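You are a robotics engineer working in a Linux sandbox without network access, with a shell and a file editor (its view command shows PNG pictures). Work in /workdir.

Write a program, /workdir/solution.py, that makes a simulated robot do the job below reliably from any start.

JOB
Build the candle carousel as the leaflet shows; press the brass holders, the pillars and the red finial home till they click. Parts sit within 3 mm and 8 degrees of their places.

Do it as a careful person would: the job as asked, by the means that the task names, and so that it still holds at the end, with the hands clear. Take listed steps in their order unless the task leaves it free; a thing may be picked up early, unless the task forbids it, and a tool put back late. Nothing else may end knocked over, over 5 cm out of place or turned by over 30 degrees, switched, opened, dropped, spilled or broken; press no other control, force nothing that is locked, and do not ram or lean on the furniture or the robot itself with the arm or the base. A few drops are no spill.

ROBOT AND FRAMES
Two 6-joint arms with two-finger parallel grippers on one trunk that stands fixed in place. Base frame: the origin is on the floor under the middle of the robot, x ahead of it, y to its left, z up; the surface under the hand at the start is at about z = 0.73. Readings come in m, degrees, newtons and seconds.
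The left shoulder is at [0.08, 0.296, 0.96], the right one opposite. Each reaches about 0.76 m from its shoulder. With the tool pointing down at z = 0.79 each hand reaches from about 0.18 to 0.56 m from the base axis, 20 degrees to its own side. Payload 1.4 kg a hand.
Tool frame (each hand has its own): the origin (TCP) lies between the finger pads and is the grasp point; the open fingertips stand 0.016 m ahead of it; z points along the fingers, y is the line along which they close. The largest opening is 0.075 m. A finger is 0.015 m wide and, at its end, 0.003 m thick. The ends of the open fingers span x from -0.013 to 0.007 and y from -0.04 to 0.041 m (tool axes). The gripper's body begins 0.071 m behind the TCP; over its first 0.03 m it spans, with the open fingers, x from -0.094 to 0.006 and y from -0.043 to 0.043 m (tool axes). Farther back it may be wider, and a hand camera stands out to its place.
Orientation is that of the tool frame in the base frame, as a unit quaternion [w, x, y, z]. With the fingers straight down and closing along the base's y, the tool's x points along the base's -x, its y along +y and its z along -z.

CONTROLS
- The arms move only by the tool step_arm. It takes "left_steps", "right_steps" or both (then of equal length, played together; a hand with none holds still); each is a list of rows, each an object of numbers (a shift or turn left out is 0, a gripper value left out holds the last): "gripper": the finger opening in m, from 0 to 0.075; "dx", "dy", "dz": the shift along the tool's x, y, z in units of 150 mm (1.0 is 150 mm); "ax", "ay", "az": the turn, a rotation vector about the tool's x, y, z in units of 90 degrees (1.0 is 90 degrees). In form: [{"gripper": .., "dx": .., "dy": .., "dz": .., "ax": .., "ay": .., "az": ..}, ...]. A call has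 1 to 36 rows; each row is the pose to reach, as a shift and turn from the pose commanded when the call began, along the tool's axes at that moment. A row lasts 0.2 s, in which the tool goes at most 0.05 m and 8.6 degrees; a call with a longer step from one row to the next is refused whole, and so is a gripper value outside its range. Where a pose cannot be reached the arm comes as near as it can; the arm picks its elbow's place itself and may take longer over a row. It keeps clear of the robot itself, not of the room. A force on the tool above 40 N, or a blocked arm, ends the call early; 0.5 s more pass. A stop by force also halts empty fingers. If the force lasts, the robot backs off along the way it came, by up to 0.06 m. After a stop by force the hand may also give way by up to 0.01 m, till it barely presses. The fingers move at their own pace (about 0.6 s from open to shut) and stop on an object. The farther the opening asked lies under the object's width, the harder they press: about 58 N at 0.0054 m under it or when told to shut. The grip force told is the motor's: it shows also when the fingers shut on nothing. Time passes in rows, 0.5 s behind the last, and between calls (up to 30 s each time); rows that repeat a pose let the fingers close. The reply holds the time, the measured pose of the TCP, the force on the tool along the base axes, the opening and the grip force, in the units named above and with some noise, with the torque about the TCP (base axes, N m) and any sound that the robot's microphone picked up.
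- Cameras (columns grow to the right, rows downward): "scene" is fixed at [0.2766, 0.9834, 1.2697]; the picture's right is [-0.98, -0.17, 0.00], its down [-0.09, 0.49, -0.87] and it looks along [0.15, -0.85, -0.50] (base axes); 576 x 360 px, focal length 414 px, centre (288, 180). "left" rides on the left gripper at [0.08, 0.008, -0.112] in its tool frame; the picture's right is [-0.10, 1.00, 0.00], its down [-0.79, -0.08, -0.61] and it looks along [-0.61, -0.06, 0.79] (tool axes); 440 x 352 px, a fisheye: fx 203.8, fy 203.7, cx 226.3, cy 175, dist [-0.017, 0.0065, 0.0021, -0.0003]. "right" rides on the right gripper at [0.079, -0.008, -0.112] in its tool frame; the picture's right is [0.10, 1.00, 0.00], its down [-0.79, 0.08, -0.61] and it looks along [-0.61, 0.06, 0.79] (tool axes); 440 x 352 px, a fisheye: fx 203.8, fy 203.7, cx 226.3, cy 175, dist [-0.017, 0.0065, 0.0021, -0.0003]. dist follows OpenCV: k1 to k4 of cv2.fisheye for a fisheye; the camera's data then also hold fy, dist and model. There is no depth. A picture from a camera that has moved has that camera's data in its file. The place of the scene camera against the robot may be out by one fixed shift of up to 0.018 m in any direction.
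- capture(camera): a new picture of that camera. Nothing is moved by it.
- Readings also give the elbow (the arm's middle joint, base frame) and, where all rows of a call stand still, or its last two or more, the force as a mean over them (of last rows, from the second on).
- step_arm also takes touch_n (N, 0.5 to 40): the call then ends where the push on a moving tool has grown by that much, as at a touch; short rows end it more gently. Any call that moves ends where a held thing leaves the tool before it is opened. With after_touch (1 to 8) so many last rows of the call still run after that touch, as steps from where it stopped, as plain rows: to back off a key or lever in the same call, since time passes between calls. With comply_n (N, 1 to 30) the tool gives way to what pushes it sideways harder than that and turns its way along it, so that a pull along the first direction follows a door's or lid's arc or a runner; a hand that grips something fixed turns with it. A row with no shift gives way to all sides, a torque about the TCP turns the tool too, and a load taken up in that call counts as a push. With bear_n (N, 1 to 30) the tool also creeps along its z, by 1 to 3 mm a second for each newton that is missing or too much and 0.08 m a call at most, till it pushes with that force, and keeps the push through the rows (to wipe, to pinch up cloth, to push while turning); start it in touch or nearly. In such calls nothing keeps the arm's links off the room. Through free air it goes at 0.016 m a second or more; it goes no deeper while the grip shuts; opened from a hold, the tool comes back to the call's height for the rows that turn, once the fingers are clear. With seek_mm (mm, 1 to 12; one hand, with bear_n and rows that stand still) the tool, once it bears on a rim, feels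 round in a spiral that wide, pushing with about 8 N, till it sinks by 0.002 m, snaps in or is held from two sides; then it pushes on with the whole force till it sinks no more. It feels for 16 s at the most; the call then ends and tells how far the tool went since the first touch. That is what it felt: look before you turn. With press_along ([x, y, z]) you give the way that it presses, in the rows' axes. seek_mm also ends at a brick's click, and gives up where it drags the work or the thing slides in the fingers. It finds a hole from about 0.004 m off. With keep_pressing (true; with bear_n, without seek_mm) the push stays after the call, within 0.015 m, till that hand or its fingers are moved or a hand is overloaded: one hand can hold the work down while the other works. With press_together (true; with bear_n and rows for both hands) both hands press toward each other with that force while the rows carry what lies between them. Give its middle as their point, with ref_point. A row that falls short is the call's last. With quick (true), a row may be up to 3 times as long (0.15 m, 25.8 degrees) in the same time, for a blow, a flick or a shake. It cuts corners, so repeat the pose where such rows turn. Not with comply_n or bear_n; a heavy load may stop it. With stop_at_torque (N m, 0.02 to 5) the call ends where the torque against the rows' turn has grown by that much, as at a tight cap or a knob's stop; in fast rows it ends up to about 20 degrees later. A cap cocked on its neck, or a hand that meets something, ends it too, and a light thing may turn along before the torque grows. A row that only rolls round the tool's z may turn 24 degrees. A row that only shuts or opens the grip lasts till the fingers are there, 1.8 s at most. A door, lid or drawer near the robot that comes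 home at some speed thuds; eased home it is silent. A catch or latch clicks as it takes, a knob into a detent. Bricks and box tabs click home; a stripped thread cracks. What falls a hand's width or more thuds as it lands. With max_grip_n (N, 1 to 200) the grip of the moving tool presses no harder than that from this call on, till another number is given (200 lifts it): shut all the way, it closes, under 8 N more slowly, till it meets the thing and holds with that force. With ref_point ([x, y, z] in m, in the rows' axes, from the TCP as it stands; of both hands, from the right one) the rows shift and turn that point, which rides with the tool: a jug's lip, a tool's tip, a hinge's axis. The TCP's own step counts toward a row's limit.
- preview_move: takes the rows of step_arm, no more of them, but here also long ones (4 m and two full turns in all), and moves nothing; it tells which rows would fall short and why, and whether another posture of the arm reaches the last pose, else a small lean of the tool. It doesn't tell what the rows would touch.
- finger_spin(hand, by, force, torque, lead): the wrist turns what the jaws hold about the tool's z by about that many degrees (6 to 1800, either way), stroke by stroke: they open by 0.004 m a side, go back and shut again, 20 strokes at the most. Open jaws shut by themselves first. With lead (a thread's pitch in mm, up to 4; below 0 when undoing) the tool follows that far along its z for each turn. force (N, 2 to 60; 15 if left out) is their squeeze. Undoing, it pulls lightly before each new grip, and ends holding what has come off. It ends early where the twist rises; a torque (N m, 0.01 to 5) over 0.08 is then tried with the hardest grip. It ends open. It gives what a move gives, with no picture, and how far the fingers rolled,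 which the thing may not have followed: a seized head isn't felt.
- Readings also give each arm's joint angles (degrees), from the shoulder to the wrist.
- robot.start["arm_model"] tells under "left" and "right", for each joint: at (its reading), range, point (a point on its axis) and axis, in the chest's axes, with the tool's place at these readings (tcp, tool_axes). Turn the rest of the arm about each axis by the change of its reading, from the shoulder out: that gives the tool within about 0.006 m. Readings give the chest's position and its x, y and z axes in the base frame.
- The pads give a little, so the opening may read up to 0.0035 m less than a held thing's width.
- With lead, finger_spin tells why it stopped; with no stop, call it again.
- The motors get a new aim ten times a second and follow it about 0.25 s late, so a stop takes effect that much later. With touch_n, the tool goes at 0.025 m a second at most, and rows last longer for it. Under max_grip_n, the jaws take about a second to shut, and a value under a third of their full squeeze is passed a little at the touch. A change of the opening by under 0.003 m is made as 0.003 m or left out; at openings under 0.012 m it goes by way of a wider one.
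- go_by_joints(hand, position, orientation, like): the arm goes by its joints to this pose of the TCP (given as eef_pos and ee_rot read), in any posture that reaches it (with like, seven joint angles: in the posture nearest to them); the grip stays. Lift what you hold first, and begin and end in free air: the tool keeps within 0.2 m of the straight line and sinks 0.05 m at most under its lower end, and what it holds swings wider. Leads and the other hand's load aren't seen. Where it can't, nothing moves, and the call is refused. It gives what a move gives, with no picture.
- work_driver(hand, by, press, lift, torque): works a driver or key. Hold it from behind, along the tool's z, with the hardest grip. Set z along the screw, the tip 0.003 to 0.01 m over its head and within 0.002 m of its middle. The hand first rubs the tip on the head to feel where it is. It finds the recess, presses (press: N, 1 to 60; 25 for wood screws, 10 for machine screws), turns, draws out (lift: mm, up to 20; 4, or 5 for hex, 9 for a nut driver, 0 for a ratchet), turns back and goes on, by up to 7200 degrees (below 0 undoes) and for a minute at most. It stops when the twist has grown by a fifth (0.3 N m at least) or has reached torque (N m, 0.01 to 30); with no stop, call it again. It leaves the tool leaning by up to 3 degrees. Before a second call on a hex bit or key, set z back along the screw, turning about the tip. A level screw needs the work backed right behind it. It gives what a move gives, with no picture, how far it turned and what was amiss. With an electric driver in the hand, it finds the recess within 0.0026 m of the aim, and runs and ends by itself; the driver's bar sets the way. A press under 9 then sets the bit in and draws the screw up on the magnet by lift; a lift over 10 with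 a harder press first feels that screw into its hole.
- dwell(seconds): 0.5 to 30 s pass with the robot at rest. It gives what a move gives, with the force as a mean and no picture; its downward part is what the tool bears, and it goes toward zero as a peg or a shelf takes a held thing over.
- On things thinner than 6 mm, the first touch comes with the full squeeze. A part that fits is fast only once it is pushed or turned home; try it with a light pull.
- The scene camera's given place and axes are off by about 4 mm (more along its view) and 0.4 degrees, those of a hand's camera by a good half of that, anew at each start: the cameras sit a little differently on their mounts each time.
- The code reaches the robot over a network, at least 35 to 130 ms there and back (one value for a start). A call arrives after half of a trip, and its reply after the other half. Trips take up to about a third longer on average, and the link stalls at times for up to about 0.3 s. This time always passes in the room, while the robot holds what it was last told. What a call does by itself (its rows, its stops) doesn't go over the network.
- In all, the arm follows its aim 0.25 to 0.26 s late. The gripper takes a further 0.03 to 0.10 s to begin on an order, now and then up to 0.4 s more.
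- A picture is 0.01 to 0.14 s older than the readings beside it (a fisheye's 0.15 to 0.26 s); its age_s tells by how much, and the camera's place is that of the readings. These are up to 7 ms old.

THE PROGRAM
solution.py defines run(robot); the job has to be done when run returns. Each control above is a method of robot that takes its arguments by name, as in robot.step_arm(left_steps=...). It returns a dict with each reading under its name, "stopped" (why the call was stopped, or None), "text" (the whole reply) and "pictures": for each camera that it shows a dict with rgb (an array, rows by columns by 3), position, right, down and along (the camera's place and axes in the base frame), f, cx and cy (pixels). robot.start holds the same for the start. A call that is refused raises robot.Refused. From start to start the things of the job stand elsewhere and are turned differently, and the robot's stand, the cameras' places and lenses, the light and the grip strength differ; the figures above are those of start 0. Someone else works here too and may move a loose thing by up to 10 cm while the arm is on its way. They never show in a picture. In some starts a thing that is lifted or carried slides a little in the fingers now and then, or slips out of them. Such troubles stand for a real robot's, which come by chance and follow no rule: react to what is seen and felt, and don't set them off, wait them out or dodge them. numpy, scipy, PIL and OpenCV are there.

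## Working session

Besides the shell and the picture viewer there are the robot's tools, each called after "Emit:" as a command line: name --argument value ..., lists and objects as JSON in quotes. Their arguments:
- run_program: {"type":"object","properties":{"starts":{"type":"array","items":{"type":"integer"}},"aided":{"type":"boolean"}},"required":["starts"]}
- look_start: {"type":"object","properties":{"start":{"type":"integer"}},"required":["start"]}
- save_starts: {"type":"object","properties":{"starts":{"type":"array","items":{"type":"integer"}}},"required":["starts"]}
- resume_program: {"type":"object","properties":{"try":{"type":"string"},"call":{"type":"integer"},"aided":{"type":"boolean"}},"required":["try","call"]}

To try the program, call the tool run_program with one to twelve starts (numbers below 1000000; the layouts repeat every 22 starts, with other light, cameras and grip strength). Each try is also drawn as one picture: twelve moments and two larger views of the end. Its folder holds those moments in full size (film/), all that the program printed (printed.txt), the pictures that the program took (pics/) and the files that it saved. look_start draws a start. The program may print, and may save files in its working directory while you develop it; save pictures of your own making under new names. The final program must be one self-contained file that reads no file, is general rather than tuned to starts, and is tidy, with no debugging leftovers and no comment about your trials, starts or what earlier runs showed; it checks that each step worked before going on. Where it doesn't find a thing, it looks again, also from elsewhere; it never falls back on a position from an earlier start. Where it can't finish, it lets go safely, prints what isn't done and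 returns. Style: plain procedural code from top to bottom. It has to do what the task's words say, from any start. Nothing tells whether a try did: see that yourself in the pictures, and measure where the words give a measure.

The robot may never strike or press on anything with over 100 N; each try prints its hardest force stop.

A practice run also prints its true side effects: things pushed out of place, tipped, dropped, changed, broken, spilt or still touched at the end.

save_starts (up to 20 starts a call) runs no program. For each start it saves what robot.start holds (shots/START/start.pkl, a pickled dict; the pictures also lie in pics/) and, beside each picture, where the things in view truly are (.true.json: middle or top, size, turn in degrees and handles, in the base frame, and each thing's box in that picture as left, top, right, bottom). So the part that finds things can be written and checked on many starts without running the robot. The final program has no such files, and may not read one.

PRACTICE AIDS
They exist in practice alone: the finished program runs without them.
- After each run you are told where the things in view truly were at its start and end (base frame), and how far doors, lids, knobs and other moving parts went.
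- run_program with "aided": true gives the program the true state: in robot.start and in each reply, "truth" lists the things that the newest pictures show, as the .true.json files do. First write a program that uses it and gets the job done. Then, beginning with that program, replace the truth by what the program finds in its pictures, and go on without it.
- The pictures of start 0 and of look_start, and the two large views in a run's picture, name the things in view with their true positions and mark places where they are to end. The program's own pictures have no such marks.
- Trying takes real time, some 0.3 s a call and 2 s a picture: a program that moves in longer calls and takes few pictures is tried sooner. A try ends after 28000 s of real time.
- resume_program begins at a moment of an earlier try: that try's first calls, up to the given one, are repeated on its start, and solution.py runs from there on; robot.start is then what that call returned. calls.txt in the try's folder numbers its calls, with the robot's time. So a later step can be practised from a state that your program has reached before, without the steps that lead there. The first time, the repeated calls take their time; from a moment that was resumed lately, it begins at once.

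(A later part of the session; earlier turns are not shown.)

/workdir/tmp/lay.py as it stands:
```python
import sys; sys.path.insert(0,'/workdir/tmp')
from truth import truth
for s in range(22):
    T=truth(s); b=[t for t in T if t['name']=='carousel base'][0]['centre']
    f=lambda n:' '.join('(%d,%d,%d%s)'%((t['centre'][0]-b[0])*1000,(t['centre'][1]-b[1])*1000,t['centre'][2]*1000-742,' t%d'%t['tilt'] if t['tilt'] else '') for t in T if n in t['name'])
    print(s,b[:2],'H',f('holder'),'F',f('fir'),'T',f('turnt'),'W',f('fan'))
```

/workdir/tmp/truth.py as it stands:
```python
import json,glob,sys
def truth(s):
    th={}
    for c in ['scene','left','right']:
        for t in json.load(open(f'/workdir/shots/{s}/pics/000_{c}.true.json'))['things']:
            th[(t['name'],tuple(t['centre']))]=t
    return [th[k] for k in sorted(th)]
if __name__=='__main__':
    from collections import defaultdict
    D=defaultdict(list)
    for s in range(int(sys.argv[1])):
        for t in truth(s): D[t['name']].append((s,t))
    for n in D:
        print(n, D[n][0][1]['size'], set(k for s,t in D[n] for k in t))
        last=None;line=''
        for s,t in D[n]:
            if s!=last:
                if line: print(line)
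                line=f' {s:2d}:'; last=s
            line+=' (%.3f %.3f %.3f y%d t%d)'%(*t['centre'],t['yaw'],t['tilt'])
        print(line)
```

```bash
cd /workdir && cat src/85*; cat exp/debug.py exp/full.py exp/modes.py build.py
```

```text
# ---------------------------------------------------------------- taking a part and laying it down

def opening_for(name):
    return GRIPS[WORLD[name]['kind']][1] / 1000


def holding(hand, name):
    width = GRIPS[WORLD[name]['kind']][0] / 1000
    return max(width - .005, .002) < ARM[hand]['opening'] < width + .011


def raised(T, height):
    return pose(UP * height) @ T


def in_grip(hand, name, shift, rotation):
    """The covariance of a held part's pose: it slides along the pads, and turns most easily about the line between them."""
    T, arm = where(hand), np.eye(6)
    arm[:3, 3:] = np.cross(np.eye(3), where(name)[:3, 3] - apply(T, PAD)).T
    A = arm @ block_diag(T[:3, :3], T[:3, :3])
    return A @ spread((shift, .7, shift), (rotation, 2 * rotation, rotation)) @ A.T


def standoff(hand, name, T):
    """The pose from which the open hand goes straight to the tool pose T."""
    options = np.array([backed(T, distance) for distance in (.045, .055, .07, .085, .1)])
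    Q = inverse(hand, options)
    gap = room(hand, Q, hand_balls(opening_for(name)), obstacles(hand, other_arm=False))
    return options[np.argmax(np.minimum(gap, .012) - (leeway(Q) < 1) - 1e-4 * np.arange(len(Q)))]


def let_go(robot, hand, name, parent):
    """Opens the fingers and draws them back; the part now rides on its new parent."""
    grip(robot, hand, opening_for(name))
    add(name, where(name), parent)
    glide(robot, hand, standoff(hand, name, where(hand)), .014)


def lose(robot, name):
    """Forgets where a part was, and looks for it."""
    near = middle(name)
    say('LOST', name, rel(name))  #D
    del WORLD[name]
    for hand in SIDE:
        if where(hand)[2, 3] < MAT + .12 and room(hand, ARM[hand]['true'][None], own_balls(hand), obstacles(hand))[0] < .02:
            glide(robot, hand, backed(where(hand), .04), .014)
    return survey(robot, near=near)


def widest(hand, name, T):
    """The widest opening with which the hand can safely come to the tool pose T."""
    Q, scene = inverse(hand, np.array([backed(T, distance) for distance in (0, .02, .045)])), obstacles(hand, [name], False)
    openings = opening_for(name) + np.array([.024, .016, .008, 0])
    gap = np.array([room(hand, Q, hand_balls(opening), scene).min() for opening in openings])
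    return openings[np.argmax(gap >= min(gap[-1] - .0005, .01))]


def approach(robot, name, seats, detour):
    """Brings an open hand before a loose part and has a close look; returns the hand and its pose for the grip, or None."""
    thing = WORLD[name]
    cost, hand, T = plan(name, seats, detour)
    for _ in range(5):
        say('  plan', name, rel(name), 'cost %.1f' % cost, hand, '' if hand is None else lean_of(inv(where(name)) @ T))  #D
        if hand is None:
            break
        hold, before = inv(where(name)) @ T, where(name)
        park(robot, OTHER[hand])
        if not go(robot, hand, standoff(hand, name, T), widest(hand, name, T)):
            thing['tried'] = thing.get('tried', []) + [T]
        elif not still_there(name, look(robot, hand, bare=True)):
            lose(robot, name)
            break
        else:
            if thing['kind'] in ('turntable', 'crossbar'):
                options = where(name) @ likes(thing['kind']) @ hold
            else:
                options = [pose(where(name)[:3, 3], aligned(before[:3, 2], where(name)[:3, 2]) @ before[:3, :3]) @ hold]
            kept = min(options, key=lambda option: norm(change(T, option)))
            if norm(change(T, kept) * [1, 1, 1, .08, .08, .08]) < .018:
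                if strain(hand, name, kept, .04) + choose(hand, name, hold[None], seats, detour)[0][0] < cost + 1:
                    return hand, kept
        cost, hand, T = plan(name, seats, detour)
    return None, None


def take(robot, name, seats, detour):
    """Picks up a loose part; returns the hand that has it, or None."""
    thing = WORLD[name]
    hand, T = approach(robot, name, seats, detour)
    if hand is None:
        return None
    thing['tried'] = thing.get('tried', []) + [T]
    hold = inv(where(name)) @ T
    if norm(change(where(hand), standoff(hand, name, T)) * [1, 1, 1, .08, .08, .08]) > .006:
        glide(robot, hand, standoff(hand, name, T), .014)
    glide(robot, hand, backed(T, .002))
    view, start = look(robot, hand), where(name)
    share = fit({name: spread((1.5, 1.5, .7), 1.5)}, [view] + thing['views'][:1])
    total, area = cover(name, [view], [evidence(view, (name,))])
    say('  at', name, 'share %.2f cover %.2f' % (share, total / (area + 30)), mm(change(start, where(name))).round(1), 'miss', (apply(inv(T), apply(where(hand), PAD)) - PAD) * 1000)  #D
    if area > 60 and total < 0 and share < .3:
        lose(robot, name)
        return None
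    T = where(name) @ hold
    settle(robot, hand, PAD, apply(T, PAD), np.full(3, .0016), 3)
    opening = min(ARM[hand]['opening'], WIDE)
    grip(robot, hand, 0)
    if not holding(hand, name):
        say('  MISSED', name, ARM[hand]['opening'])  #D
        grip(robot, hand, opening)
        lose(robot, name)
        return None
    G = inv(where(hand)) @ where(name)
    G[1, 3] -= apply(G, apply(hold, PAD))[1]
    add(name, where(hand) @ G, hand)
    thing.update(views=[], tried=[])
    glide(robot, hand, raised(where(hand), .04))
    view = look(robot, hand)
    share = fit({name: in_grip(hand, name, 2.5, 4)}, [view], wide=True) if holding(hand, name) else 0
    say('  held', name, 'opening %.1f share %.2f' % (ARM[hand]['opening'] * 1000, share), 'moved', mm(change(G, thing['T'])).round(1), lean_of(inv(thing['T'])))  #D
    rekeep(1)  #D
    return hand


def lay_down(robot, hand, name, goal):
    """Puts the part down at a rest on the mat."""
    if not go(robot, hand, raised(goal @ inv(WORLD[name]['T']), .025)):
        return False
    look(robot, hand)
    if holding(hand, name):
        glide(robot, hand, raised(goal @ inv(WORLD[name]['T']), .001), .005)
        low = resting(WORLD[name]['kind'], where(name)[:3, :3]) + MAT
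        settle(robot, hand, WORLD[name]['T'][:3, 3], np.r_[where(name)[:2, 3], low + .0005], np.array([.01, .01, .001]), 2)
        let_go(robot, hand, name, None)
        say('  laid', name, rel(name))  #D
        if not still_there(name, look(robot, hand)):
            lose(robot, name)
    return True


# ---------------------------------------------------------------- seating a part

SNAPS = ('holder', 'pillar', 'finial')
FLEX = np.array([900, 600, 900, 300, 300, 300])


def seat_pose(seat):
    parent, place = seat
    return where(parent) @ pose(np.array(place) / 1000)


def offset(name, seat):
    return apply(inv(seat_pose(seat)), where(name)[:3, 3])


def follow_turntable(views, turning=True):
    """The seated turntable turns at a breath, and leans in its bearing until the crossbar holds it."""
    lean = .3 if WORLD.get('crossbar', {}).get('seated') else 2.5
    fit({'turntable': spread((.3, .3, .1), (lean, lean, .1))}, views, wide=True)
    if turning:
        face_holes('turntable', views, 120)


def measure(robot, hand, name, seat, touched=False):
    """Measures the held part and its seat with both cameras; returns the share of the part's edges that were found."""
    views = [look(robot, h, touched=touched) for h in (hand, OTHER[hand])]
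    free = {name: in_grip(hand, name, 1.5, 2.5)}
    if seat[0] == 'turntable' or WORLD[name]['kind'] == 'crossbar':
        follow_turntable(views, WORLD[name]['kind'] == 'fir')
        free['turntable'] = spread((.3, .3, .1), (.5, .5, 3))
    free.update({view['hand']: view['cov'] + spread(.3, .1) for view in views})
    share = fit(free, views, wide=touched)
    if share < .4:
        say('   refit %.2f' % share)  #D
        before = where(name)
        if fit({name: in_grip(hand, name, 5, 7)}, views, wide=True) > share + .05:
            share = fit(free, views)
        else:
            put(name, before)
    rekeep(2)  #D
    say('   measure %.2f' % share, 'off', (offset(name, seat) * 1000).round(1), 'tilt', D((inv(seat_pose(seat)) @ where(name))[:2, 2]).round(1), 'F', ARM[hand]['force'].round(0), 'TT', D(where('turntable')[:2, 2]).round(1) if 'turntable' in free else '')  #D
    return share


def squared(name, seat, height):
    """The held part's pose when it is set square above its seat."""
    T, R = seat_pose(seat), where(name)[:3, :3]
    if WORLD[name]['kind'] == 'crossbar':
        R = where('base')[:3, :3] @ spin(2, np.pi * (R[:, 1] @ where('base')[:3, 1] < 0))[:3, :3]
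    else:
        R = aligned(R[:, 2], T[:3, 2]) @ R
    return pose(apply(T, UP * height), R)


def aim(robot, hand, name, seat, entry, aside):
    """Sets the part just above where it enters, such that a turn of the shoulder alone lands it there; returns that height."""
    tip = WORLD[name]['T'][:3, 3]
    arc = jacobian(hand, ARM[hand]['true'], where(name)[:3, 3])[:3, 1]
    for _ in range(2):
        height = np.clip(offset(name, seat)[2] - entry, .001, .005)
        settle(robot, hand, tip, apply(seat_pose(seat), UP * entry) + aside + arc * height / arc[2], np.array([.0004, .0004, .002]), 3)
    height = offset(name, seat)[2] - entry
    say('   aimed', ((where(name)[:3, 3] - arc * height / arc[2] - apply(seat_pose(seat), UP * entry)) * 1000)[:2].round(1), 'from %.1f' % (height * 1000))  #D
    return height


def push(robot, hand, name, drop, depth, forces, count, vigour=.2):
    """Lands the part from the height `drop`, then pushes it down by `depth` with a growing force while the wrist wobbles."""
    arm, shoulder_only = ARM[hand], np.eye(6)[1]
    J = jacobian(hand, arm['true'], where(name)[:3, 3])
    start = arm['q'] + arm['sag'] + shoulder_only * arm['lag']
    land, J = -shoulder_only * drop / J[2, 1], J[:3]
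    Q = [start + land * f for f in np.linspace(0, 1, 5)] if drop > 0 else []
    if depth > .008:
        sink = inverse(hand, raised(where(hand), -depth)) - arm['true']
        start = start + (1 - shoulder_only) * arm['lag'] * np.clip(sink / np.radians(1), -1, 1)
    else:
        ease_of = np.diag([.01, 1, .05, 1, 1, .05])
        sink = ease_of @ J.T @ np.linalg.solve(J @ ease_of @ J.T + 1e-4 * np.eye(3), -UP * depth)
    for i, (f, force) in enumerate(zip(np.linspace(0, 1, count), np.linspace(*forces, count))):
        swing = (1.6 * arm['lag'] + vigour * min(force, 10) * norm(J.T) / STIFFNESS) * (i < count - 1)
        wobble = swing * [0, 0, 0, np.cos(i * np.pi / 2), np.sin(i * np.pi / 2), 0]
        Q.append(start + land + sink * f - force * J[2] * (1 / STIFFNESS + 1 / FLEX) + wobble)
    reply = command(robot, hand, np.array(Q))
    say('   pushed %.0f N' % forces[1], 'reads', (offset_now(name) * 1000).round(1), 'F', arm['force'].round(0))  #D
    relax(robot, hand)
    return reply


def relax(robot, hand):
    """Takes the load off the arm where it is."""
    arm = ARM[hand]
    command(robot, hand, np.linspace(arm['aim'], arm['q'] + arm['sag'] - .5 * np.eye(6)[1] * arm['lag'], 4)[1:])


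def enter(robot, hand, name, seat, entry):
    """Gets the part past the height at which it meets the rim of its seat; tells whether it did."""
    landed = False
    for attempt in range(8):
        depth = entry - offset(name, seat)[2]
        if depth > .0022 or not holding(hand, name):
            break
        landed = not (landed and depth > .0003)
        vigour = RNG.choice([.2, .5, .8]) if seat[0] == 'base' and WORLD[name]['kind'] in SNAPS else .2
        say('   vigour', vigour, 'land' if landed else 'push')  #D
        if not landed:
            push(robot, hand, name, 0, .003, (3, 8), 12, (vigour + .2) / 2)
        else:
            glide(robot, hand, squared(name, seat, entry + .004) @ inv(WORLD[name]['T']))
            measure(robot, hand, name, seat)
            aside = RNG.standard_normal(3) * [.0007, .0007, 0] * (attempt > 1)
            push(robot, hand, name, aim(robot, hand, name, seat, entry, aside), .003, (1, 4), 16, vigour)
        measure(robot, hand, name, seat, True)
    return holding(hand, name) and entry - offset(name, seat)[2] > .0022


def lower(robot, hand, name, seat, to):
    """Lets an entered part down to a height above its seat, as far as it goes with little force."""
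    for _ in range(3):
        height = offset(name, seat)[2]
        if height < to + .0015 or not holding(hand, name):
            return
        push(robot, hand, name, 0, height - to, (1, 3), int(8 + 500 * (height - to)))
        measure(robot, hand, name, seat, True)


def press(robot, hand, name):
    """Presses harder and harder until the part clicks; tells whether it did."""
    for forces in ((2, 9), (6, 15), (10, 21), (14, 27), (18, 32)):
        reply = push(robot, hand, name, 0, .003, forces, 9)
        if 'snap' in reply['text'] or 'click' in reply['text']:
            return True
        if reply['stopped'] or not holding(hand, name):
            break
    return False


def insert(robot, hand, name, seat, goal):
    """Puts the held part into its seat, lets go and checks it."""
    thing, other, kind = WORLD[name], OTHER[hand], WORLD[name]['kind']
    entry, G = GRIPS[kind][3] / 1000, inv(thing['T'])
    NOW['seat'] = seat  #D
    if not go(robot, hand, raised(goal @ G, entry + .012)):
        return False
    X = apply(seat_pose(seat), np.array([(x, y, entry + z) for x, y in ((.01, 0), (-.01, 0), (0, .01), (0, -.01)) for z in (.002, .012, .03)]))
    watch(robot, other, X, unit(X.mean(0) - (where(hand) @ ARM[hand]['mount'])[:3, 3]), inverse(hand, goal @ G)[None])
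    if not holding(hand, name):
        return False
    measure(robot, hand, name, seat, True)
    stages = [(seat, entry)]
    if kind == 'crossbar':
        stages = [(('turntable', (0, 0, 135 - SPINDLE)), height) for height in (entry, entry - .04)] + [(seat, .014)]
    for (place, height), following in zip(stages, [height + .003 for _, height in stages[1:]] + [0]):
        if not enter(robot, hand, name, place, height):
            glide(robot, hand, raised(where(hand), max(entry + .012 - offset(name, seat)[2], .005)))
            return False
        if kind not in SNAPS:
            lower(robot, hand, name, place, following)
    clicked = kind in SNAPS and press(robot, hand, name)
    let_go(robot, hand, name, seat[0])
    views = [look(robot, h, touched=True) for h in (hand, other)]
    put(name, squared(name, seat, 0))
    if seat[0] == 'turntable' or kind == 'turntable':
        follow_turntable(views, kind in ('fir', 'turntable'))
    share = fit({name: spread((1, 1, 3), 2)}, views, wide=True)
    rekeep(2)  #D
    say('  SEATED?', name, 'click', clicked, 'share %.2f' % share, 'off', (offset(name, seat) * 1000).round(1), 'tilt', D((inv(seat_pose(seat)) @ where(name))[:2, 2]).round(1))  #D
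    thing['seated'] = clicked or (kind not in SNAPS and share > .3 and norm(offset(name, seat)) < .003)
    if thing['seated']:
        thing['seat'] = seat
        if kind in SNAPS:
            put(name, squared(name, seat, 0))
    return True


import pickle,time,os
np.set_printoptions(precision=2,suppress=True,linewidth=200)
D=np.degrees; rad=np.radians
LOG=[]; NOW=dict(t=0,tag='',file=None,quiet=False)
def mm(x): return np.r_[x[:3]*1000,D(x[3:])]
def say(*a):
    if NOW['file']: print('%4.0f/%d'%(NOW['t'],len(LOG)),*a,file=NOW['file'],flush=True)
    elif not NOW['quiet']: print(*a)
def heard(hand,r):
    NOW['t']=r['time']; x=[l for l in r['text'].split('\n') if l.strip() and not l.startswith(('left_','right_','chest','time')) and 'joints allow' not in l and 'stops so far' not in l]
    if x or r['stopped']: say('   !!',hand,r['stopped'],x,'F',ARM[hand]['force'])
def keep(view,tag=''):
    slim={n:{k:v for k,v in t.items() if k!='views'}|{'views':[]} for n,t in WORLD.items()}
    LOG.append(dict(tag=tag,view={k:(v.astype(np.uint8) if k=='image' else v) for k,v in view.items() if k!='colours'},world=pickle.loads(pickle.dumps(slim)),arm=pickle.loads(pickle.dumps(ARM))))
    if NOW['file'] and len(LOG)>3: flush(len(LOG)-4)
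    return view
def flush(i):
    if LOG[i] is not None:
        with open('log.pkl','ab') as f: pickle.dump(LOG[i],f)
        LOG[i]=None
MOVES=[]
def record(hand,before,Q,reply):
    import sys
    f=sys._getframe(2); tags=[]
    while f and len(tags)<4: tags.append(f.f_code.co_name); f=f.f_back
    MOVES.append(dict(hand=hand,tags=tags,q0=before['q'],aim0=before['aim'],lag=before['lag'],sag=before['sag'],kick=before['kick'],Q=Q,q1=ARM[hand]['q'],F=ARM[hand]['force'],stopped=reply['stopped'],t=reply['time'],load=[t['kind'] for t in WORLD.values() if t['parent']==hand]))
def rekeep(n):
    for l in LOG[-n:]:
        l['world']=pickle.loads(pickle.dumps({n:{k:v for k,v in t.items() if k!='views'}|{'views':[]} for n,t in WORLD.items()}))
        l['view']['T']=where(l['view']['hand'])@ARM[l['view']['hand']]['mount']
def dump():
    for i in range(len(LOG)): flush(i)
    pickle.dump(MOVES,open('moves.pkl','wb'))
cv2.setNumThreads(1)
_look=look
def look(robot,hand,bare=False,touched=False):
    T0=where(hand); b0=where('base'); v=keep(_look(robot,hand,bare,touched),hand); x=mm(change(T0,where(hand))); b=mm(change(b0,where('base')))[[0,1,5]]
    if v['fit']<.4 or norm(x[:3])>4 or norm(b)>1: say('   look',hand,'fit %.2f'%v['fit'],'innov',x.round(1),'base',b.round(1))
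    return v
def rel(name): 
    T=inv(where('kit'))@where(name); return '%s t%.0f h%.0f'%((T[:3,3]*1000).round(),angle(T[:3,2],UP),D(np.arctan2(T[1,2],T[0,2])))
def lean_of(G): return 'lean %.0f/%.0f at %s'%(D(np.arctan2(-G[2,0],-G[2,2])),D(np.arcsin(G[2,1])),(apply(G,PAD)*1000).round())
def offset_now(name): return offset(name,NOW['seat'])
def checkpoint(tag):
    if NOW['file']:
        w={n:dict(t,views=[{k:(x.astype(np.uint8) if k=='image' else x) for k,x in v.items() if k!='colours'} for v in t['views']]) for n,t in WORLD.items()}
        pickle.dump((w,ARM,RNG.bit_generator.state),open('state_%d.pkl'%NOW['calls'],'wb')); say('== call',NOW['calls'],tag)
def load_state(path):
    w,a,r=pickle.load(open(path,'rb')); WORLD.clear(); WORLD.update(w); ARM.update(a); RNG.bit_generator.state=r
    for t in WORLD.values():
        for v in t['views']:
            v['image']=v['image'].astype(np.float32); g=np.log(cv2.GaussianBlur(v['image'],(0,0),.6)+10); v['colours']=np.dstack([g[...,0]-g[...,1],g[...,1]-g[...,2],g.mean(2)])
class Counted:
    def __init__(s,r): s.r=r; s.start=r.start; s.Refused=r.Refused
    def __getattr__(s,k):
        def f(**kw):
            NOW['calls']+=1; return getattr(s.r,k)(**kw)
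        return f
NOW['calls']=0
_run=run
RESUME=None
def run(robot):
    import traceback
    NOW['file']=open('trace.txt','w'); t=time.time(); robot=Counted(robot)
    try:
        if RESUME: load_state(RESUME); NOW['calls']=int(RESUME.split('_')[-1][:-4]); assemble(robot)
        else: _run(robot)
    except Exception: say(traceback.format_exc()); print(traceback.format_exc()[-600:])
    dump(); print('seated',sum(t['seated'] for t in WORLD.values()),'of 17; robot time %.0f'%NOW['t'],'cpu %.0f'%time.process_time(),'wall %.0f'%(time.time()-t))
import re
_m=re.search(r'start(\d+)',os.getcwd()); START=int(_m.group(1)) if _m else -1
MODES={}
_build=build
def build(robot,kind):
    only=[v for k,v in MODES.items() if START in k]
    if START<0 and kind=='holder': print(os.getcwd())
    if only and kind not in only[0]: return True
    return _build(robot,kind)
import glob,sys,re
src=''.join(open(f).read() for f in sorted(glob.glob('/workdir/src/*.py')))
dbg=open('/workdir/exp/debug.py').read()
open('/workdir/lib.py','w').write(src+dbg)
if sys.argv[1:]==['final']:
    out=''.join(l for l in src.splitlines(True) if not l.rstrip().endswith('#D')).replace(' as refusal:',':')
else: out=src+dbg+''.join(open(f).read() if f.endswith('.py') else f+'\n' if '=' in f else 'RESUME=%r\n'%glob.glob('/workdir/runs/%s*/state_%s.pkl'%tuple(f.split(':')))[0] for f in sys.argv[1:])
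open('/workdir/solution.py','w').write(out.rstrip()+'\n')
```

```bash
cd /workdir && ls runs | tr '\n' ' ' && cat runs/026*/trace.txt runs/025*/trace.txt runs/024*/trace.txt | grep '!!' | sed 's/^ *[0-9]*\/[0-9]* *//; s/F \[.*//; s/[0-9.]\+/N/g' | sort | uniq -c | sort -rn | cut -c1-330 | head -30; cat tmp/tr.sh; cat tmp/ed.py; cat tmp/world.py; cat tmp/p2.py
```

```text
002_start1 004_start0 005_start6 006_start6 007_start6 008_start6 009_start6 009_start7 010_start6 011_start6 012_start6 013_start6 014_start2 014_start7 015_start6 016_start6 017_start6 018_start6 019_start6 020_start1 020_start10 020_start11 020_start19 020_start21 020_start4 021_start10 022_start6 023_start6 024_start2 024_start6 024_start7 025_start7 026_start22 026_start23 026_start24 026_start25 026_start26 026_start28 026_start29 026_start30 026_start31 026_start32 026_start35 026_start41 027_start6 028_start6     100 !! left None ['stops so far: N, the hardest at N N'] 
     38 !! right None ['stops so far: N, the hardest at N N'] 
     19 !! left None ['heard: snap'] 
     15 !! right None ['heard: snap'] 
     13 !! right None ['right hand out of reach, approached as far as the arm can: row N (row N: the arm would meet the other arm; short by N m and N degrees)'] 
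      4 !! left None ['left hand out of reach, approached as far as the arm can: row N (row N: the arm would meet the other arm; short by N m and N degrees)'] 
      3 !! left None ["left hand out of reach, approached as far as the arm can: row N (row N: the arm would meet the robot's body; short by N m and N degrees)"] 
      1 !! right stopped in row N (right hand): the held thing left the tool; the commanded pose is now the measured one ['right hand out of reach, approached as far as the arm can: row N (row N: joint N at its end (N is at the shoulder); short by N m and N degrees)', 'stopped in row N (right hand): the held thing left the tool;
      1 !! right stopped in row N (right hand): the arm was blocked; the commanded pose is now the measured one ['heard: snap', 'stopped in row N (right hand): the arm was blocked; the commanded pose is now the measured one'] 
      1 !! left stopped in row N (left hand): the held thing left the tool; the commanded pose is now the measured one ['stopped in row N (left hand): the held thing left the tool; the commanded pose is now the measured one'] 
      1 !! left stopped in row N (left hand): the held thing left the tool; the commanded pose is now the measured one ['heard: thud', 'stopped in row N (left hand): the held thing left the tool; the commanded pose is now the measured one'] 
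      1 !! left stopped (left hand): the arm was blocked (hand on the other arm); the commanded pose is now the measured one ['stopped (left hand): the arm was blocked (hand on the other arm); the commanded pose is now the measured one'] 
      1 !! left None ['heard: snap', 'stops so far: N, the hardest at N N'] 
#!/bin/bash
# tr.sh RUN from to
f=$(ls -d /workdir/runs/$1* | head -1)/trace.txt
sed -E "s/\"(left|right) joints allow[^\"]*\",? ?//" $f | grep -v 'None \[\] F' | sed -n "${2:-1},${3:-100000}p" | tr -s ' ' | cut -c1-${4:-150}
def sub(f,a,b):
    import glob
    f=glob.glob('/workdir/src/'+f+'*')[0] if '/' not in f else f
    s=open(f).read(); assert s.count(a)==1,(f,s.count(a),a); open(f,'w').write(s.replace(a,b))
"""true layouts as WORLD, for offline planning"""
import sys; sys.path.insert(0,'/workdir'); sys.path.insert(0,'/workdir/tmp')
import lib; from lib import *
from truth import truth
np.set_printoptions(precision=2,suppress=True,linewidth=200)
def arms():
    for h in SIDE:
        ARM[h]=dict(error=np.zeros(20),opening=.075,mount=MOUNT[h],slack=np.zeros(6))
        ARM[h]['T']=pointing(SHOULDER[h]+[.15,.15*SIDE[h],.03],30*SIDE[h],0); ARM[h]['q']=ARM[h]['true']=inverse(h,ARM[h]['T'])
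KIND={'brass candle holder':'holder','wooden fir':'fir','white turntable':'turntable','fan wheel':'fan'}
MID={'holder':.0145,'fir':.03,'turntable':.093,'fan':.0155}
def world(s,rng=None):
    T=truth(s); b=[t for t in T if t['name']=='carousel base'][0]['centre']; arms(); lay_out(pose((b[0],b[1],MAT))); n={}
    for t in T:
        k=KIND.get(t['name'])
        if k:
            n[k]=n.get(k,-1)+1; R=(spin(2,np.radians(t['yaw']) if rng is None else rng.uniform(0,6.3))@spin(1,np.radians(t['tilt'])))[:3,:3]
            add(f'{k} {n[k]}' if k in('holder','fir') else k,pose(np.array(t['centre'])-R[:,2]*MID[k],R))
import time
from world import *
def at(p,*x): return where(p)@pose(np.array(x)/1000)
def lean(G): return D(np.arctan2(-G[2,0],-G[2,2]))
def step(kind,seats,parent):
    names=[n for n in WORLD if WORLD[n]['kind']==kind and not WORLD[n]['seated']]
    opts=sorted([plan(n,seats)+(n,) for n in names],key=lambda o:o[0]); c,h,T,n=opts[0]; det=None; out=''
    if c>3:
        res=[]
        for o in opts[:2]:
            d=detours(o[3],seats); res.append(plan(o[3],seats,d)+(o[3],d))
        c,h,T,n,det=min(res,key=lambda o:o[0])
    for _ in range(4):
        if not np.isfinite(c): out+='FAIL'; add(n,seats[0],parent); break
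        G=inv(where(n))@T
        if kind not in('crossbar','turntable'):
            put(n,where(n)@spin(2,np.arctan2(G[1,1],G[0,1])-np.pi/2)); G=inv(where(n))@T
        c2,goal,final=choose(h,n,G[None],seats,det); out+='%s%.0f'%(h[0],lean(G))+('x%.0f'%D(np.arcsin(G[2,1])) if kind=='crossbar' else '')
        if final[0]: out+='(%.1f)'%c; add(n,goal[0],parent); break
        add(n,goal[0]); out+='>t%.0f>'%angle(goal[0][:3,2],UP); c,h,T=plan(n,seats,det)
    WORLD[n]['seated']=True; return out
for s in map(int,sys.argv[1:]):
    world(s,np.random.default_rng(s)); t0=time.time(); o=[]
    for n in list(WORLD):
        T=where(n); t=angle(T[:3,2],UP); k=inv(where('kit'))@T
        if n.startswith('holder') and t>100: 
            c=apply(T,[0,0,.0145]); R=(spin(2,np.pi if abs(apply(inv(where('kit')),c)[1])<.41 else np.pi/2)@spin(1,rad(t)))[:3,:3]; add(n,pose(c-R[:,2]*.0145,R))
        if n=='turntable' and t>20:
            c=apply(T,[0,0,.093]); R=(spin(2,-np.pi/2)@spin(1,rad(t)))[:3,:3]; add(n,pose(c-R[:,2]*.093,R))
    if 'holder 3' not in WORLD: add('holder 3',in_kit(-90,170,0))
    add('finial',in_kit(-100,-365,9.8)@spin(2,s)@spin(1,np.pi/2))
    o.append('H '+' '.join(step('holder',[at('base',x,y,11)],'base') for x,y in HOLDER_HOLES))
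    o.append('P '+' '.join(step('pillar',[at('base',x,y,9)],'base') for x,y in PILLAR_HOLES))
    o.append('T '+step('turntable',[at('base',0,0,7)@spin(2,rad(a)) for a in(-15,0,15,30)],'base'))
    f=[]
    for i in range(3):
        add('turntable',at('base',0,0,7)@spin(2,rad(180-(60+120*i)+10)),'base'); f.append(step('fir',[at('turntable',*FIR_HOLES[i],27)],'turntable'))
    o.append('F '+' '.join(f))
    o.append('C '+' '.join(step('candle',[at('base',x,y,23)],'base') for x,y in HOLDER_HOLES))
    o.append('X '+step('crossbar',[at('base',0,0,135)],'base')); o.append('W '+step('fan',[at('base',0,0,153)],'base')); o.append('N '+step('finial',[at('base',0,0,184)],'base'))
    print(s,where('kit')[:2,3]*1000,'%.0fs'%(time.time()-t0),' | '.join(o),flush=True)cat: 'runs/025*/trace.txt': No such file or directory
```

```bash
cd /workdir && python tmp/lay.py 2>&1 | cut -c1-260 | head -30; tmp/tr.sh 026_start28 | cut -c1-170 | sed -n 1,400p | grep -v -e 'vigour' -e 'look' | tail -n 150 | head -150
```

```text
0 [0.475, 0.17] H (-201,339,1 t42) (-188,76,14) (-184,129,14) F (-176,-398,30) (-176,-135,30) (-20,-192,30) T (43,-449,70 t42) W (44,312,15)
1 [0.525, 0.07] H (-179,195,14) (-121,398,14) (-54,287,14) F (-153,-409,18) (-148,-88,30) (-11,-265,11 t101) T (50,-452,70 t42) W (72,314,15)
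2 [0.525, 0.07] H (-217,243,2 t105) (-162,-75,14) (-146,119,14) F (-199,-263,18) (-28,-187,30) (-25,-143,30) T (25,-330,95) W (39,251,15)
3 [0.575, 0.12] H (-182,144,14) (-170,92,14) (-93,429,2 t105) F (-184,-234,30) (-146,28,30) (-101,-162,30) T (25,-329,95) W (35,270,15)
4 [0.425, 0.17] H (-201,212,1 t42) (-176,373,14) (-84,435,2 t107) F (-182,-52,30) (-96,-279,30) (-77,-110,12 t101) T (49,-458,70 t29) W (46,254,15)
5 [0.575, 0.02] H (-179,283,14) (-168,211,14) (-106,236,13 t42) F (-188,-313,30) (-151,-57,30) (-19,-213,13 t90) T (25,-330,95) W (29,324,15)
6 [0.475, 0.07] H (-181,101,14) (-175,397,14) (-95,268,14) F (-197,-267,18) (-189,-96,30) (-19,-247,30) T (25,-330,95) W (86,341,15)
7 [0.425, 0.07] H (-219,386,2 t106) (-160,119,14) (-96,255,14) F (-180,-66,30) (-142,-2,30) (-107,-293,30) T (95,-455,70 t29) W (48,350,15)
8 [0.575, 0.07] H (-163,334,13 t42) (-54,163,14) (-2,195,14) F (-168,-108,30) (-104,-317,30) (-98,-156,30) T (25,-330,95) W (23,327,15)
9 [0.475, 0.17] H (-217,15,2 t104) (-186,186,14) (-103,340,14) F (-181,-299,30) (-136,-86,30) (-62,-367,30) T (95,-399,93) W (35,270,15)
10 [0.525, 0.02] H (-186,81,14) (-172,207,13 t42) (-99,325,13 t42) F (-184,-365,30) (-179,21,30) (-8,-258,11 t101) T (25,-330,95) W (62,350,15)
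11 [0.425, 0.17] H (-184,348,14) (-159,411,1 t42) (-98,353,14) F (-184,-64,30) (-145,99,30) (-42,-229,30) T (84,-408,81) W (35,270,15)
12 [0.525, 0.17] H (-202,332,1 t42) (-107,234,13 t42) (-72,397,14) F (-141,-51,30) (-67,-320,30) (15,-279,30) T (29,-455,70 t42) W (35,270,15)
13 [0.525, 0.07] H (-218,308,2 t104) (-186,64,14) (-170,188,14) F (-182,-142,30) (-98,-275,30) (-35,-141,30) T (25,-330,95) W (44,350,15)
14 [0.525, 0.02] H (-219,166,2 t104) (-162,117,14) (-92,364,14) F (-145,5,30) (-108,-160,30) (-79,-329,30) T (28,-454,70 t42) W (39,315,15)
15 [0.525, 0.12] H (-202,179,1 t42) (-184,399,14) (-165,114,14) F (-178,-136,30) (-25,-231,30) (-12,-188,30) T (39,-408,81) W (30,312,15)
16 [0.475, 0.17] H (-202,201,1 t42) (-137,391,14) (-67,424,2 t105) F (-189,-349,30) (-182,-236,30) (-43,-229,30) T (25,-330,95) W (35,270,15)
17 [0.525, 0.12] H (-173,399,14) (-163,331,13 t42) (-160,70,14) F (-150,-395,30) (-85,-387,30) (-23,-198,30) T (79,-461,70 t29) W (48,345,15)
18 [0.525, 0.12] H (-224,165,2 t110) (-172,331,14) (-84,227,14) F (-161,-117,30) (-143,-60,30) (-26,-224,30) T (31,-425,70 t42) W (35,270,15)
19 [0.575, 0.02] H (-221,170,2 t107) (-214,325,2 t104) (-165,273,13 t42) F (-185,-83,30) (-161,-8,30) (-97,-198,30) T (93,-405,81) W (35,269,15)
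20 [0.525, 0.07] H (-186,291,14) (-165,129,14) (-76,413,1 t42) F (-200,-135,18) (-151,9,30) (-103,-138,30) T (25,-330,95) W (35,270,15)
21 [0.475, 0.07] H (-106,260,13 t42) (-103,337,13 t42) (-53,431,2 t104) F (-185,-89,30) (-176,-396,30) (-152,-37,30) T (63,-448,70 t42) W (35,270,15)
 713/116 pushed 9 N reads [-1.1 0. -3.5] F [-2. 0. 13.]
 719/118 SEATED? pillar 0 click True share 0.71 off [0.3 0.1 0.1] tilt [ 0.3 -0. ]
 719/118 == call 483 pillar
 719/118 PILLAR pillar 1 [ 0 -66 9] cost 0.5
 719/118 plan pillar 1 [ 25. -230. 3.] t0 h0 cost 0.5 right lean 21/0 at [ 0. -0. 62.]
 732/119 examine pillar 1 t0:0.75+0.45
 737/120 at pillar 1 share 0.78 cover 0.29 [ 0.1 0. -0.3 -0.2 0.3 0. ] miss [-1.45 0.79 -2.63]
 747/121 held pillar 1 opening 16.8 share 0.81 moved [-0.6 -0.1 1. -0.2 0.2 -0.2] lean 23/-0 at [ 4. 1. 67.]
 747/121 carry pillar 1 cost 0.8 to seat
 759/123 measure 0.77 off [-3.6 0.3 22.3] tilt [1.1 0.8] F [0. 0. 1.] TT 
 763/125 measure 0.77 off [-1.7 -3. 11.3] tilt [0.9 0.9] F [3. 1. 2.] TT 
 771/125 aimed [0.4 0.2] from 0.7
 776/125 pushed 4 N reads [-0.6 -0.9 0.4] F [-1. -0. 4.]
 777/127 measure 0.80 off [-0. 0.4 2.3] tilt [1.2 0.5] F [-1. -0. 0.] TT 
 781/127 pushed 9 N reads [-1.5 -1.2 -0.7] F [-1. -2. 12.]
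 785/127 !! right None ['heard: snap'] F [-2.7 -2.4 19.3]
 785/127 pushed 15 N reads [-2.4 -2.4 -2.8] F [-3. -2. 19.]
 791/129 SEATED? pillar 1 click True share 0.81 off [0.5 0.2 0.6] tilt [-0.1 -0.1]
 791/129 == call 530 turntable
 791/129 TURNTABLE turntable [0 0 6] cost 1.0
 791/129 plan turntable [ 26. -331. 3.] t1 h33 cost 1.0 right lean 35/0 at [-0. 0. 95.]
 807/130 examine turntable t0:0.50+0.57 t0:0.50+0.57
 814/131 at turntable share 0.60 cover 0.43 [ 0.5 0.3 -0.7 0.1 -0. -0. ] miss [-4.2 -0.37 -2.59]
 823/132 held turntable opening 7.0 share 0.63 moved [-0.4 -0.7 -0.9 -0.3 0.6 -1.1] lean 38/-0 at [ 5. 4. 102.]
 823/132 carry turntable cost 1.6 to seat
 844/134 measure 0.60 off [-2. -5.3 30.5] tilt [-0.1 1.7] F [-4. -4. -1.] TT [-0.1 1.6]
 848/136 measure 0.67 off [-5. -4.4 24.4] tilt [0.7 1.1] F [ 1. 1. -0.] TT [0.7 1.1]
 854/136 aimed [-0.4 0.1] from 3.4
 859/136 pushed 4 N reads [-0.9 -2. 5.5] F [2. 0. 1.]
 860/138 measure 0.72 off [ 0.3 -0.8 6.5] tilt [0.2 1. ] F [-1. 0. -1.] TT [0.2 1. ]
 864/138 pushed 3 N reads [-0.4 -1.9 -1.8] F [-2. -2. 6.]
 865/140 measure 0.72 off [ 0.1 -1. -0.2] tilt [0.6 1.2] F [-2. -1. -3.] TT [0.6 1.2]
 872/142 SEATED? turntable click False share 0.67 off [-0. -1. -0.1] tilt [1.6 1.7]
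 872/142 == call 578 fir
 872/142 hole at -16
 872/142 FIR fir 1 [-31. 0. 27.] cost 0.5
 872/142 plan fir 1 [-189. -96. 0.] t0 h173 cost 0.5 left lean -7/0 at [ 0. 0. 23.]
 895/143 examine fir 1 t1:0.73+0.53 t0:0.72+0.53
 900/144 at fir 1 share 0.76 cover 0.60 [-0. -0.1 -0.4 -0.1 0.3 -0. ] miss [-5.48 -3.24 -4.52]
 909/145 held fir 1 opening 24.1 share 0.78 moved [ 1.1 0.1 -2.3 0. -0.4 0. ] lean -7/0 at [ 1. 1. 21.]
 909/145 carry fir 1 cost 0.5 to seat
 924/147 measure 0.53 off [ 0.2 -3.3 19.6] tilt [-0.9 1. ] F [-2. 2. 0.] TT [2. 1.6]
 928/149 measure 0.56 off [ 1.3 -1. 10.8] tilt [-0.3 0.5] F [-3. 2. -0.] TT [1.9 1.2]
 928/149 aimed [-0.2 -0.3] from 3.8
 934/149 pushed 4 N reads [-1.8 -1.4 -2.7] F [-2. -0. 2.]
 935/151 measure 0.53 off [-0.4 1.1 0.3] tilt [4.8 1.1] F [ 0. -0. -0.] TT [-2. 1.2]
 943/153 SEATED? fir 1 click False share 0.60 off [-0.3 0.2 -0.9] tilt [0.4 1.1]
 943/153 == call 617 fir
 943/153 hole at 106
 966/154 spindle left opening 7.6 F [-0.3 -0.4 0.7]
 993/154 turned -105 miss [-3.6 -0.2 1. 0.1 0.3 -0.2] F [-3.8 0.1 0.2]
 999/155 hole at 6
 999/155 FIR fir 0 [ 16. -27. 27.] cost 1.1
 999/155 plan fir 0 [ -20. -247. -0.] t1 h-157 cost 1.1 right lean 42/0 at [-0. 0. 24.]
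1013/156 examine fir 0 t1:0.73+0.63 t1:0.73+0.63 t91:0.21+0.13
1018/157 at fir 0 share 0.72 cover 0.20 [ 0.2 1. -0.3 -0.1 0.1 0. ] miss [-4.63 -5.42 -1.84]
1028/158 held fir 0 opening 24.4 share 0.56 moved [-0.4 -0.1 -0.9 0.1 0.2 -0. ] lean 42/0 at [-0. -0. 20.]
1028/158 carry fir 0 cost 2.7 to seat
1044/160 measure 0.48 off [-0.7 2. 21.3] tilt [ 0.6 -0.7] F [-1. -1. 0.] TT [-0.1 2.8]
1047/162 measure 0.54 off [ 1.8 0.1 11.2] tilt [-0.1 -0.5] F [-2. -2. 1.] TT [-0.2 2.8]
1056/162 aimed [-0.7 -0.6] from 6.0
1060/162 pushed 4 N reads [ 4.1 -0.5 -1.6] F [-1. 0. 5.]
1062/164 measure 0.59 off [-0.6 -0.8 0.2] tilt [-1.1 0. ] F [-1. 0. 0.] TT [-1.3 2.1]
1068/166 SEATED? fir 0 click False share 0.66 off [ 0.5 0. -0.7] tilt [ 1.2 -0.3]
1068/166 == call 680 fir
1068/166 hole at 130
1096/167 spindle left opening 8.1 F [ 0.6 -0.5 -0.3]
1129/167 turned -115 miss [-4.4 -1.5 1.4 0.2 0.2 -0.4] F [-3.4 0.6 -1.6]
1135/168 hole at 14
1135/168 FIR fir 2 [16. 27. 27.] cost 1.5
1135/168 plan fir 2 [-198. -267. -12.] t1 h-164 cost 1.5 right lean -14/0 at [-0. 1. 27.]
1149/169 examine fir 2 t1:0.61+0.56 t1:0.60+0.57
1154/170 at fir 2 share 0.59 cover 0.76 [ 0.2 0.1 0.1 -0.1 0.2 0. ] miss [-0.01 -1.1 -0.59]
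1161/171 held fir 2 opening 24.1 share 0.63 moved [ 0.3 -0.1 -0.7 0.3 -0.4 0.1] lean -15/-0 at [-0. 1. 27.]
1161/171 carry fir 2 cost 1.2 to seat
1179/173 measure 0.59 off [-6.8 3. 21. ] tilt [ 1.1 -0.9] F [-4. -2. 0.] TT [1.4 0.2]
1183/175 measure 0.51 off [-1.2 -0.6 13.4] tilt [1.2 0.3] F [2. 2. 1.] TT [1.4 0.1]
1192/175 aimed [0.8 1. ] from 6.4
1197/175 pushed 4 N reads [0.7 0.9 3.5] F [-2. -2. 5.]
1198/177 measure 0.54 off [ 3.7 -3.6 7.2] tilt [-0.8 -3.5] F [ 0. -0. 0.] TT [-1.7 -0.8]
1205/179 measure 0.55 off [ 2.8 -2.9 7.4] tilt [-1.4 -0.3] F [3. 4. 1.] TT [-2.6 -0.4]
1211/179 aimed [0.2 0.3] from 1.0
1216/179 pushed 4 N reads [ 1.8 1.4 -1.8] F [1. 1. 4.]
1217/181 measure 0.54 off [-2.3 2.5 -0.4] tilt [-0.8 -1.1] F [ 0. -1. -0.] TT [-2.6 -0.5]
1223/183 SEATED? fir 2 click False share 0.36 off [-2.6 1.2 -0.6] tilt [-4.2 1.5]
1223/183 == call 753 candle
1223/183 CANDLE candle 0 [61. 61. 24.] cost 0.3
1223/183 plan candle 0 [-145. -170. 0.] t0 h0 cost 0.3 left lean 14/0 at [-0. -0. 38.]
1250/184 examine candle 0 t0:0.81+0.66
1254/185 at candle 0 share 0.83 cover 0.64 [ 0.1 -0.4 -0.1 0.1 0.1 -0. ] miss [-0.66 -0.58 -3.24]
1264/186 held candle 0 opening 12.9 share 0.84 moved [-2. -0.2 -0.1 0.1 -1.2 -0. ] lean 13/0 at [-1. 2. 36.]
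1264/186 carry candle 0 cost 0.4 to seat
1277/188 measure 0.76 off [-1. 0.5 30.1] tilt [ 0.5 -0. ] F [-1. 0. 0.] TT 
1281/190 measure 0.75 off [ 1.1 -0.9 23.9] tilt [-0.8 0.5] F [2. 0. 0.] TT 
1289/190 aimed [ 1.2 -0.3] from -0.2
1293/190 pushed 4 N reads [-0.4 -0.2 1.6] F [ 0. -1. 1.]
1294/192 measure 0.72 off [0.1 0.1 2.3] tilt [0.1 0.2] F [-1. 0. -1.] TT 
1298/192 pushed 3 N reads [-0.2 0.5 -0.9] F [-1. -1. 6.]
1300/194 measure 0.71 off [ 0.3 -0.1 0.8] tilt [0.4 0.3] F [-1. 0. -1.] TT 
1305/196 SEATED? candle 0 click False share 0.84 off [-0. 0.2 -0.5] tilt [-0.2 0.4]
1305/196 == call 803 candle
1305/196 CANDLE candle 1 [ 61. -61. 24.] cost 0.9
1305/196 plan candle 1 [-145. -230. 0.] t0 h0 cost 0.9 right lean 35/0 at [ 0. 0. 48.]
1328/197 examine candle 1 t0:0.82+0.66
1334/198 at candle 1 share 0.84 cover 0.47 [ 0.8 -0.4 -0.4 0.3 0.3 0. ] miss [-1.77 0.21 -1.02]
1344/199 held candle 1 opening 12.6 share 0.87 moved [-2.6 -0.3 0.4 0.3 -1.6 -0.2] lean 34/-0 at [-1. 1. 40.]
1344/199 carry candle 1 cost 1.0 to seat
1361/201 measure 0.82 off [ 5.2 0.7 35.8] tilt [-0.3 -1.1] F [-4. -1. 0.] TT 
1365/203 measure 0.70 off [-2.3 0.4 21.5] tilt [-0.4 0.6] F [1. 1. 1.] TT 
1373/203 aimed [-1.8 -0.9] from 5.9
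1378/203 pushed 4 N reads [-3.7 -2.4 14. ] F [-4. -2. 6.]
1379/205 measure 0.79 off [-1.2 -3. 16. ] tilt [-0. 2.3] F [-2. -2. -1.] TT 
1383/207 measure 0.76 off [-1.8 -0.2 14.2] tilt [0.3 0.7] F [ 6. 2. -0.] TT 
1391/207 aimed [0.1 0.1] from 0.2
1396/207 pushed 4 N reads [-0.7 -2.2 0. ] F [0. 1. 2.]
1397/209 measure 0.68 off [ 1.1 -1.5 1.6] tilt [0.7 1.6] F [-1. 0. -1.] TT 
1401/209 pushed 3 N reads [ 0.7 -2.2 -0.9] F [-2. -1. 5.]
1402/211 measure 0.72 off [ 1. -1.4 0.9] tilt [0.8 1.6] F [-2. -0. -1.] TT 
1408/213 SEATED? candle 1 click False share 0.83 off [ 0.1 -0.4 0.2] tilt [-1.2 -1.2]
1408/213 == call 869 candle
1408/213 CANDLE candle 2 [-61. 61. 24.] cost 0.6
1408/213 plan candle 2 [-145. -290. 0.] t0 h0 cost 0.6 right lean 28/0 at [-0. -0. 48.]
1427/214 examine candle 2 t0:0.84+0.65
1433/215 at candle 2 share 0.85 cover 0.61 [ 0.3 -0.6 -0.3 0. 0.3 -0. ] miss [-1.57 -0.43 0.35]
1439/216 held candle 2 opening 12.9 share 0.88 moved [-1.8 0.3 1. -0.2 -0.7 0.2] lean 28/0 at [-0. 0. 49.]
1439/216 carry candle 2 cost 0.6 to seat
1453/218 measure 0.83 off [ 0.9 -3.7 28.4] tilt [0.3 0.5] F [-3. -4. 0.] TT 
1457/220 measure 0.82 off [ 2.2 -0.4 24.4] tilt [-0.5 -1. ] F [0. 1. 1.] TT 
1466/220 aimed [0.8 1.1] from -0.8
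1469/220 pushed 4 N reads [ 0.5 -0.9 1.2] F [-2. -3. 4.]
1470/222 measure 0.73 off [ 0.6 -0.3 2.2] tilt [ 0.4 -1.4] F [-1. -2. -0.] TT 
1474/222 pushed 3 N reads [-0. -1.2 0.4] F [-2. -1. 6.]
1476/224 measure 0.75 off [ 0.4 -0.4 2. ] tilt [ 0.5 -1.1] F [-0. -1. -0.] TT 
1480/224 pushed 3 N reads [ 0.3 -0.6 0.2] F [-1. -2. 5.]
1481/226 measure 0.72 off [ 0.7 -0.1 1.8] tilt [ 0.4 -1.1] F [2. 3. 0.] TT 
1484/226 pushed 3 N reads [ 0.5 -0.9 0.2] F [0. 1. 7.]
1486/228 measure 0.72 off [ 0.7 -0.1 2. ] tilt [ 0.4 -1.1] F [2. 2. 0.] TT 
1492/230 SEATED? candle 2 click False share 0.82 off [ 0.3 -0.4 1.4] tilt [ 0.8 -0.4]
1492/230 == call 925 candle
1492/230 CANDLE candle 3 [-61. -61. 24.] cost 0.2
1492/230 plan candle 3 [-145. -350. 0.] t0 h0 cost 0.2 right lean 0/0 at [ 0. -0. 38.]
1506/231 examine candle 3 t0:0.76+0.55
1513/232 at candle 3 share 0.80 cover 0.68 [-0.1 0.1 -0.1 -0.1 0.3 0. ] miss [ 0.33 -0.63 -0.26]
1519/233 held candle 3 opening 12.9 share 0.82 moved [-1.4 -0.1 0.1 0.3 -1. 0. ] lean -0/0 at [-1. -1. 39.]
1519/233 carry candle 3 cost 0.3 to seat
1532/235 measure 0.61 off [-1.7 -0.5 25.5] tilt [-0.6 -0.6] F [-0. 1. 1.] TT 
1536/237 measure 0.70 off [ 0.8 1.2 21.9] tilt [0.2 0.1] F [-4. -3. 0.] TT 
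1544/237 aimed [-0.9 -0.7] from 6.5
1549/237 pushed 4 N reads [-1.6 -0.6 1.4] F [1. 1. 1.]
1550/239 measure 0.67 off [-0.3 -1.1 1.6] tilt [0.1 1.7] F [0. 0. 0.] TT 
```

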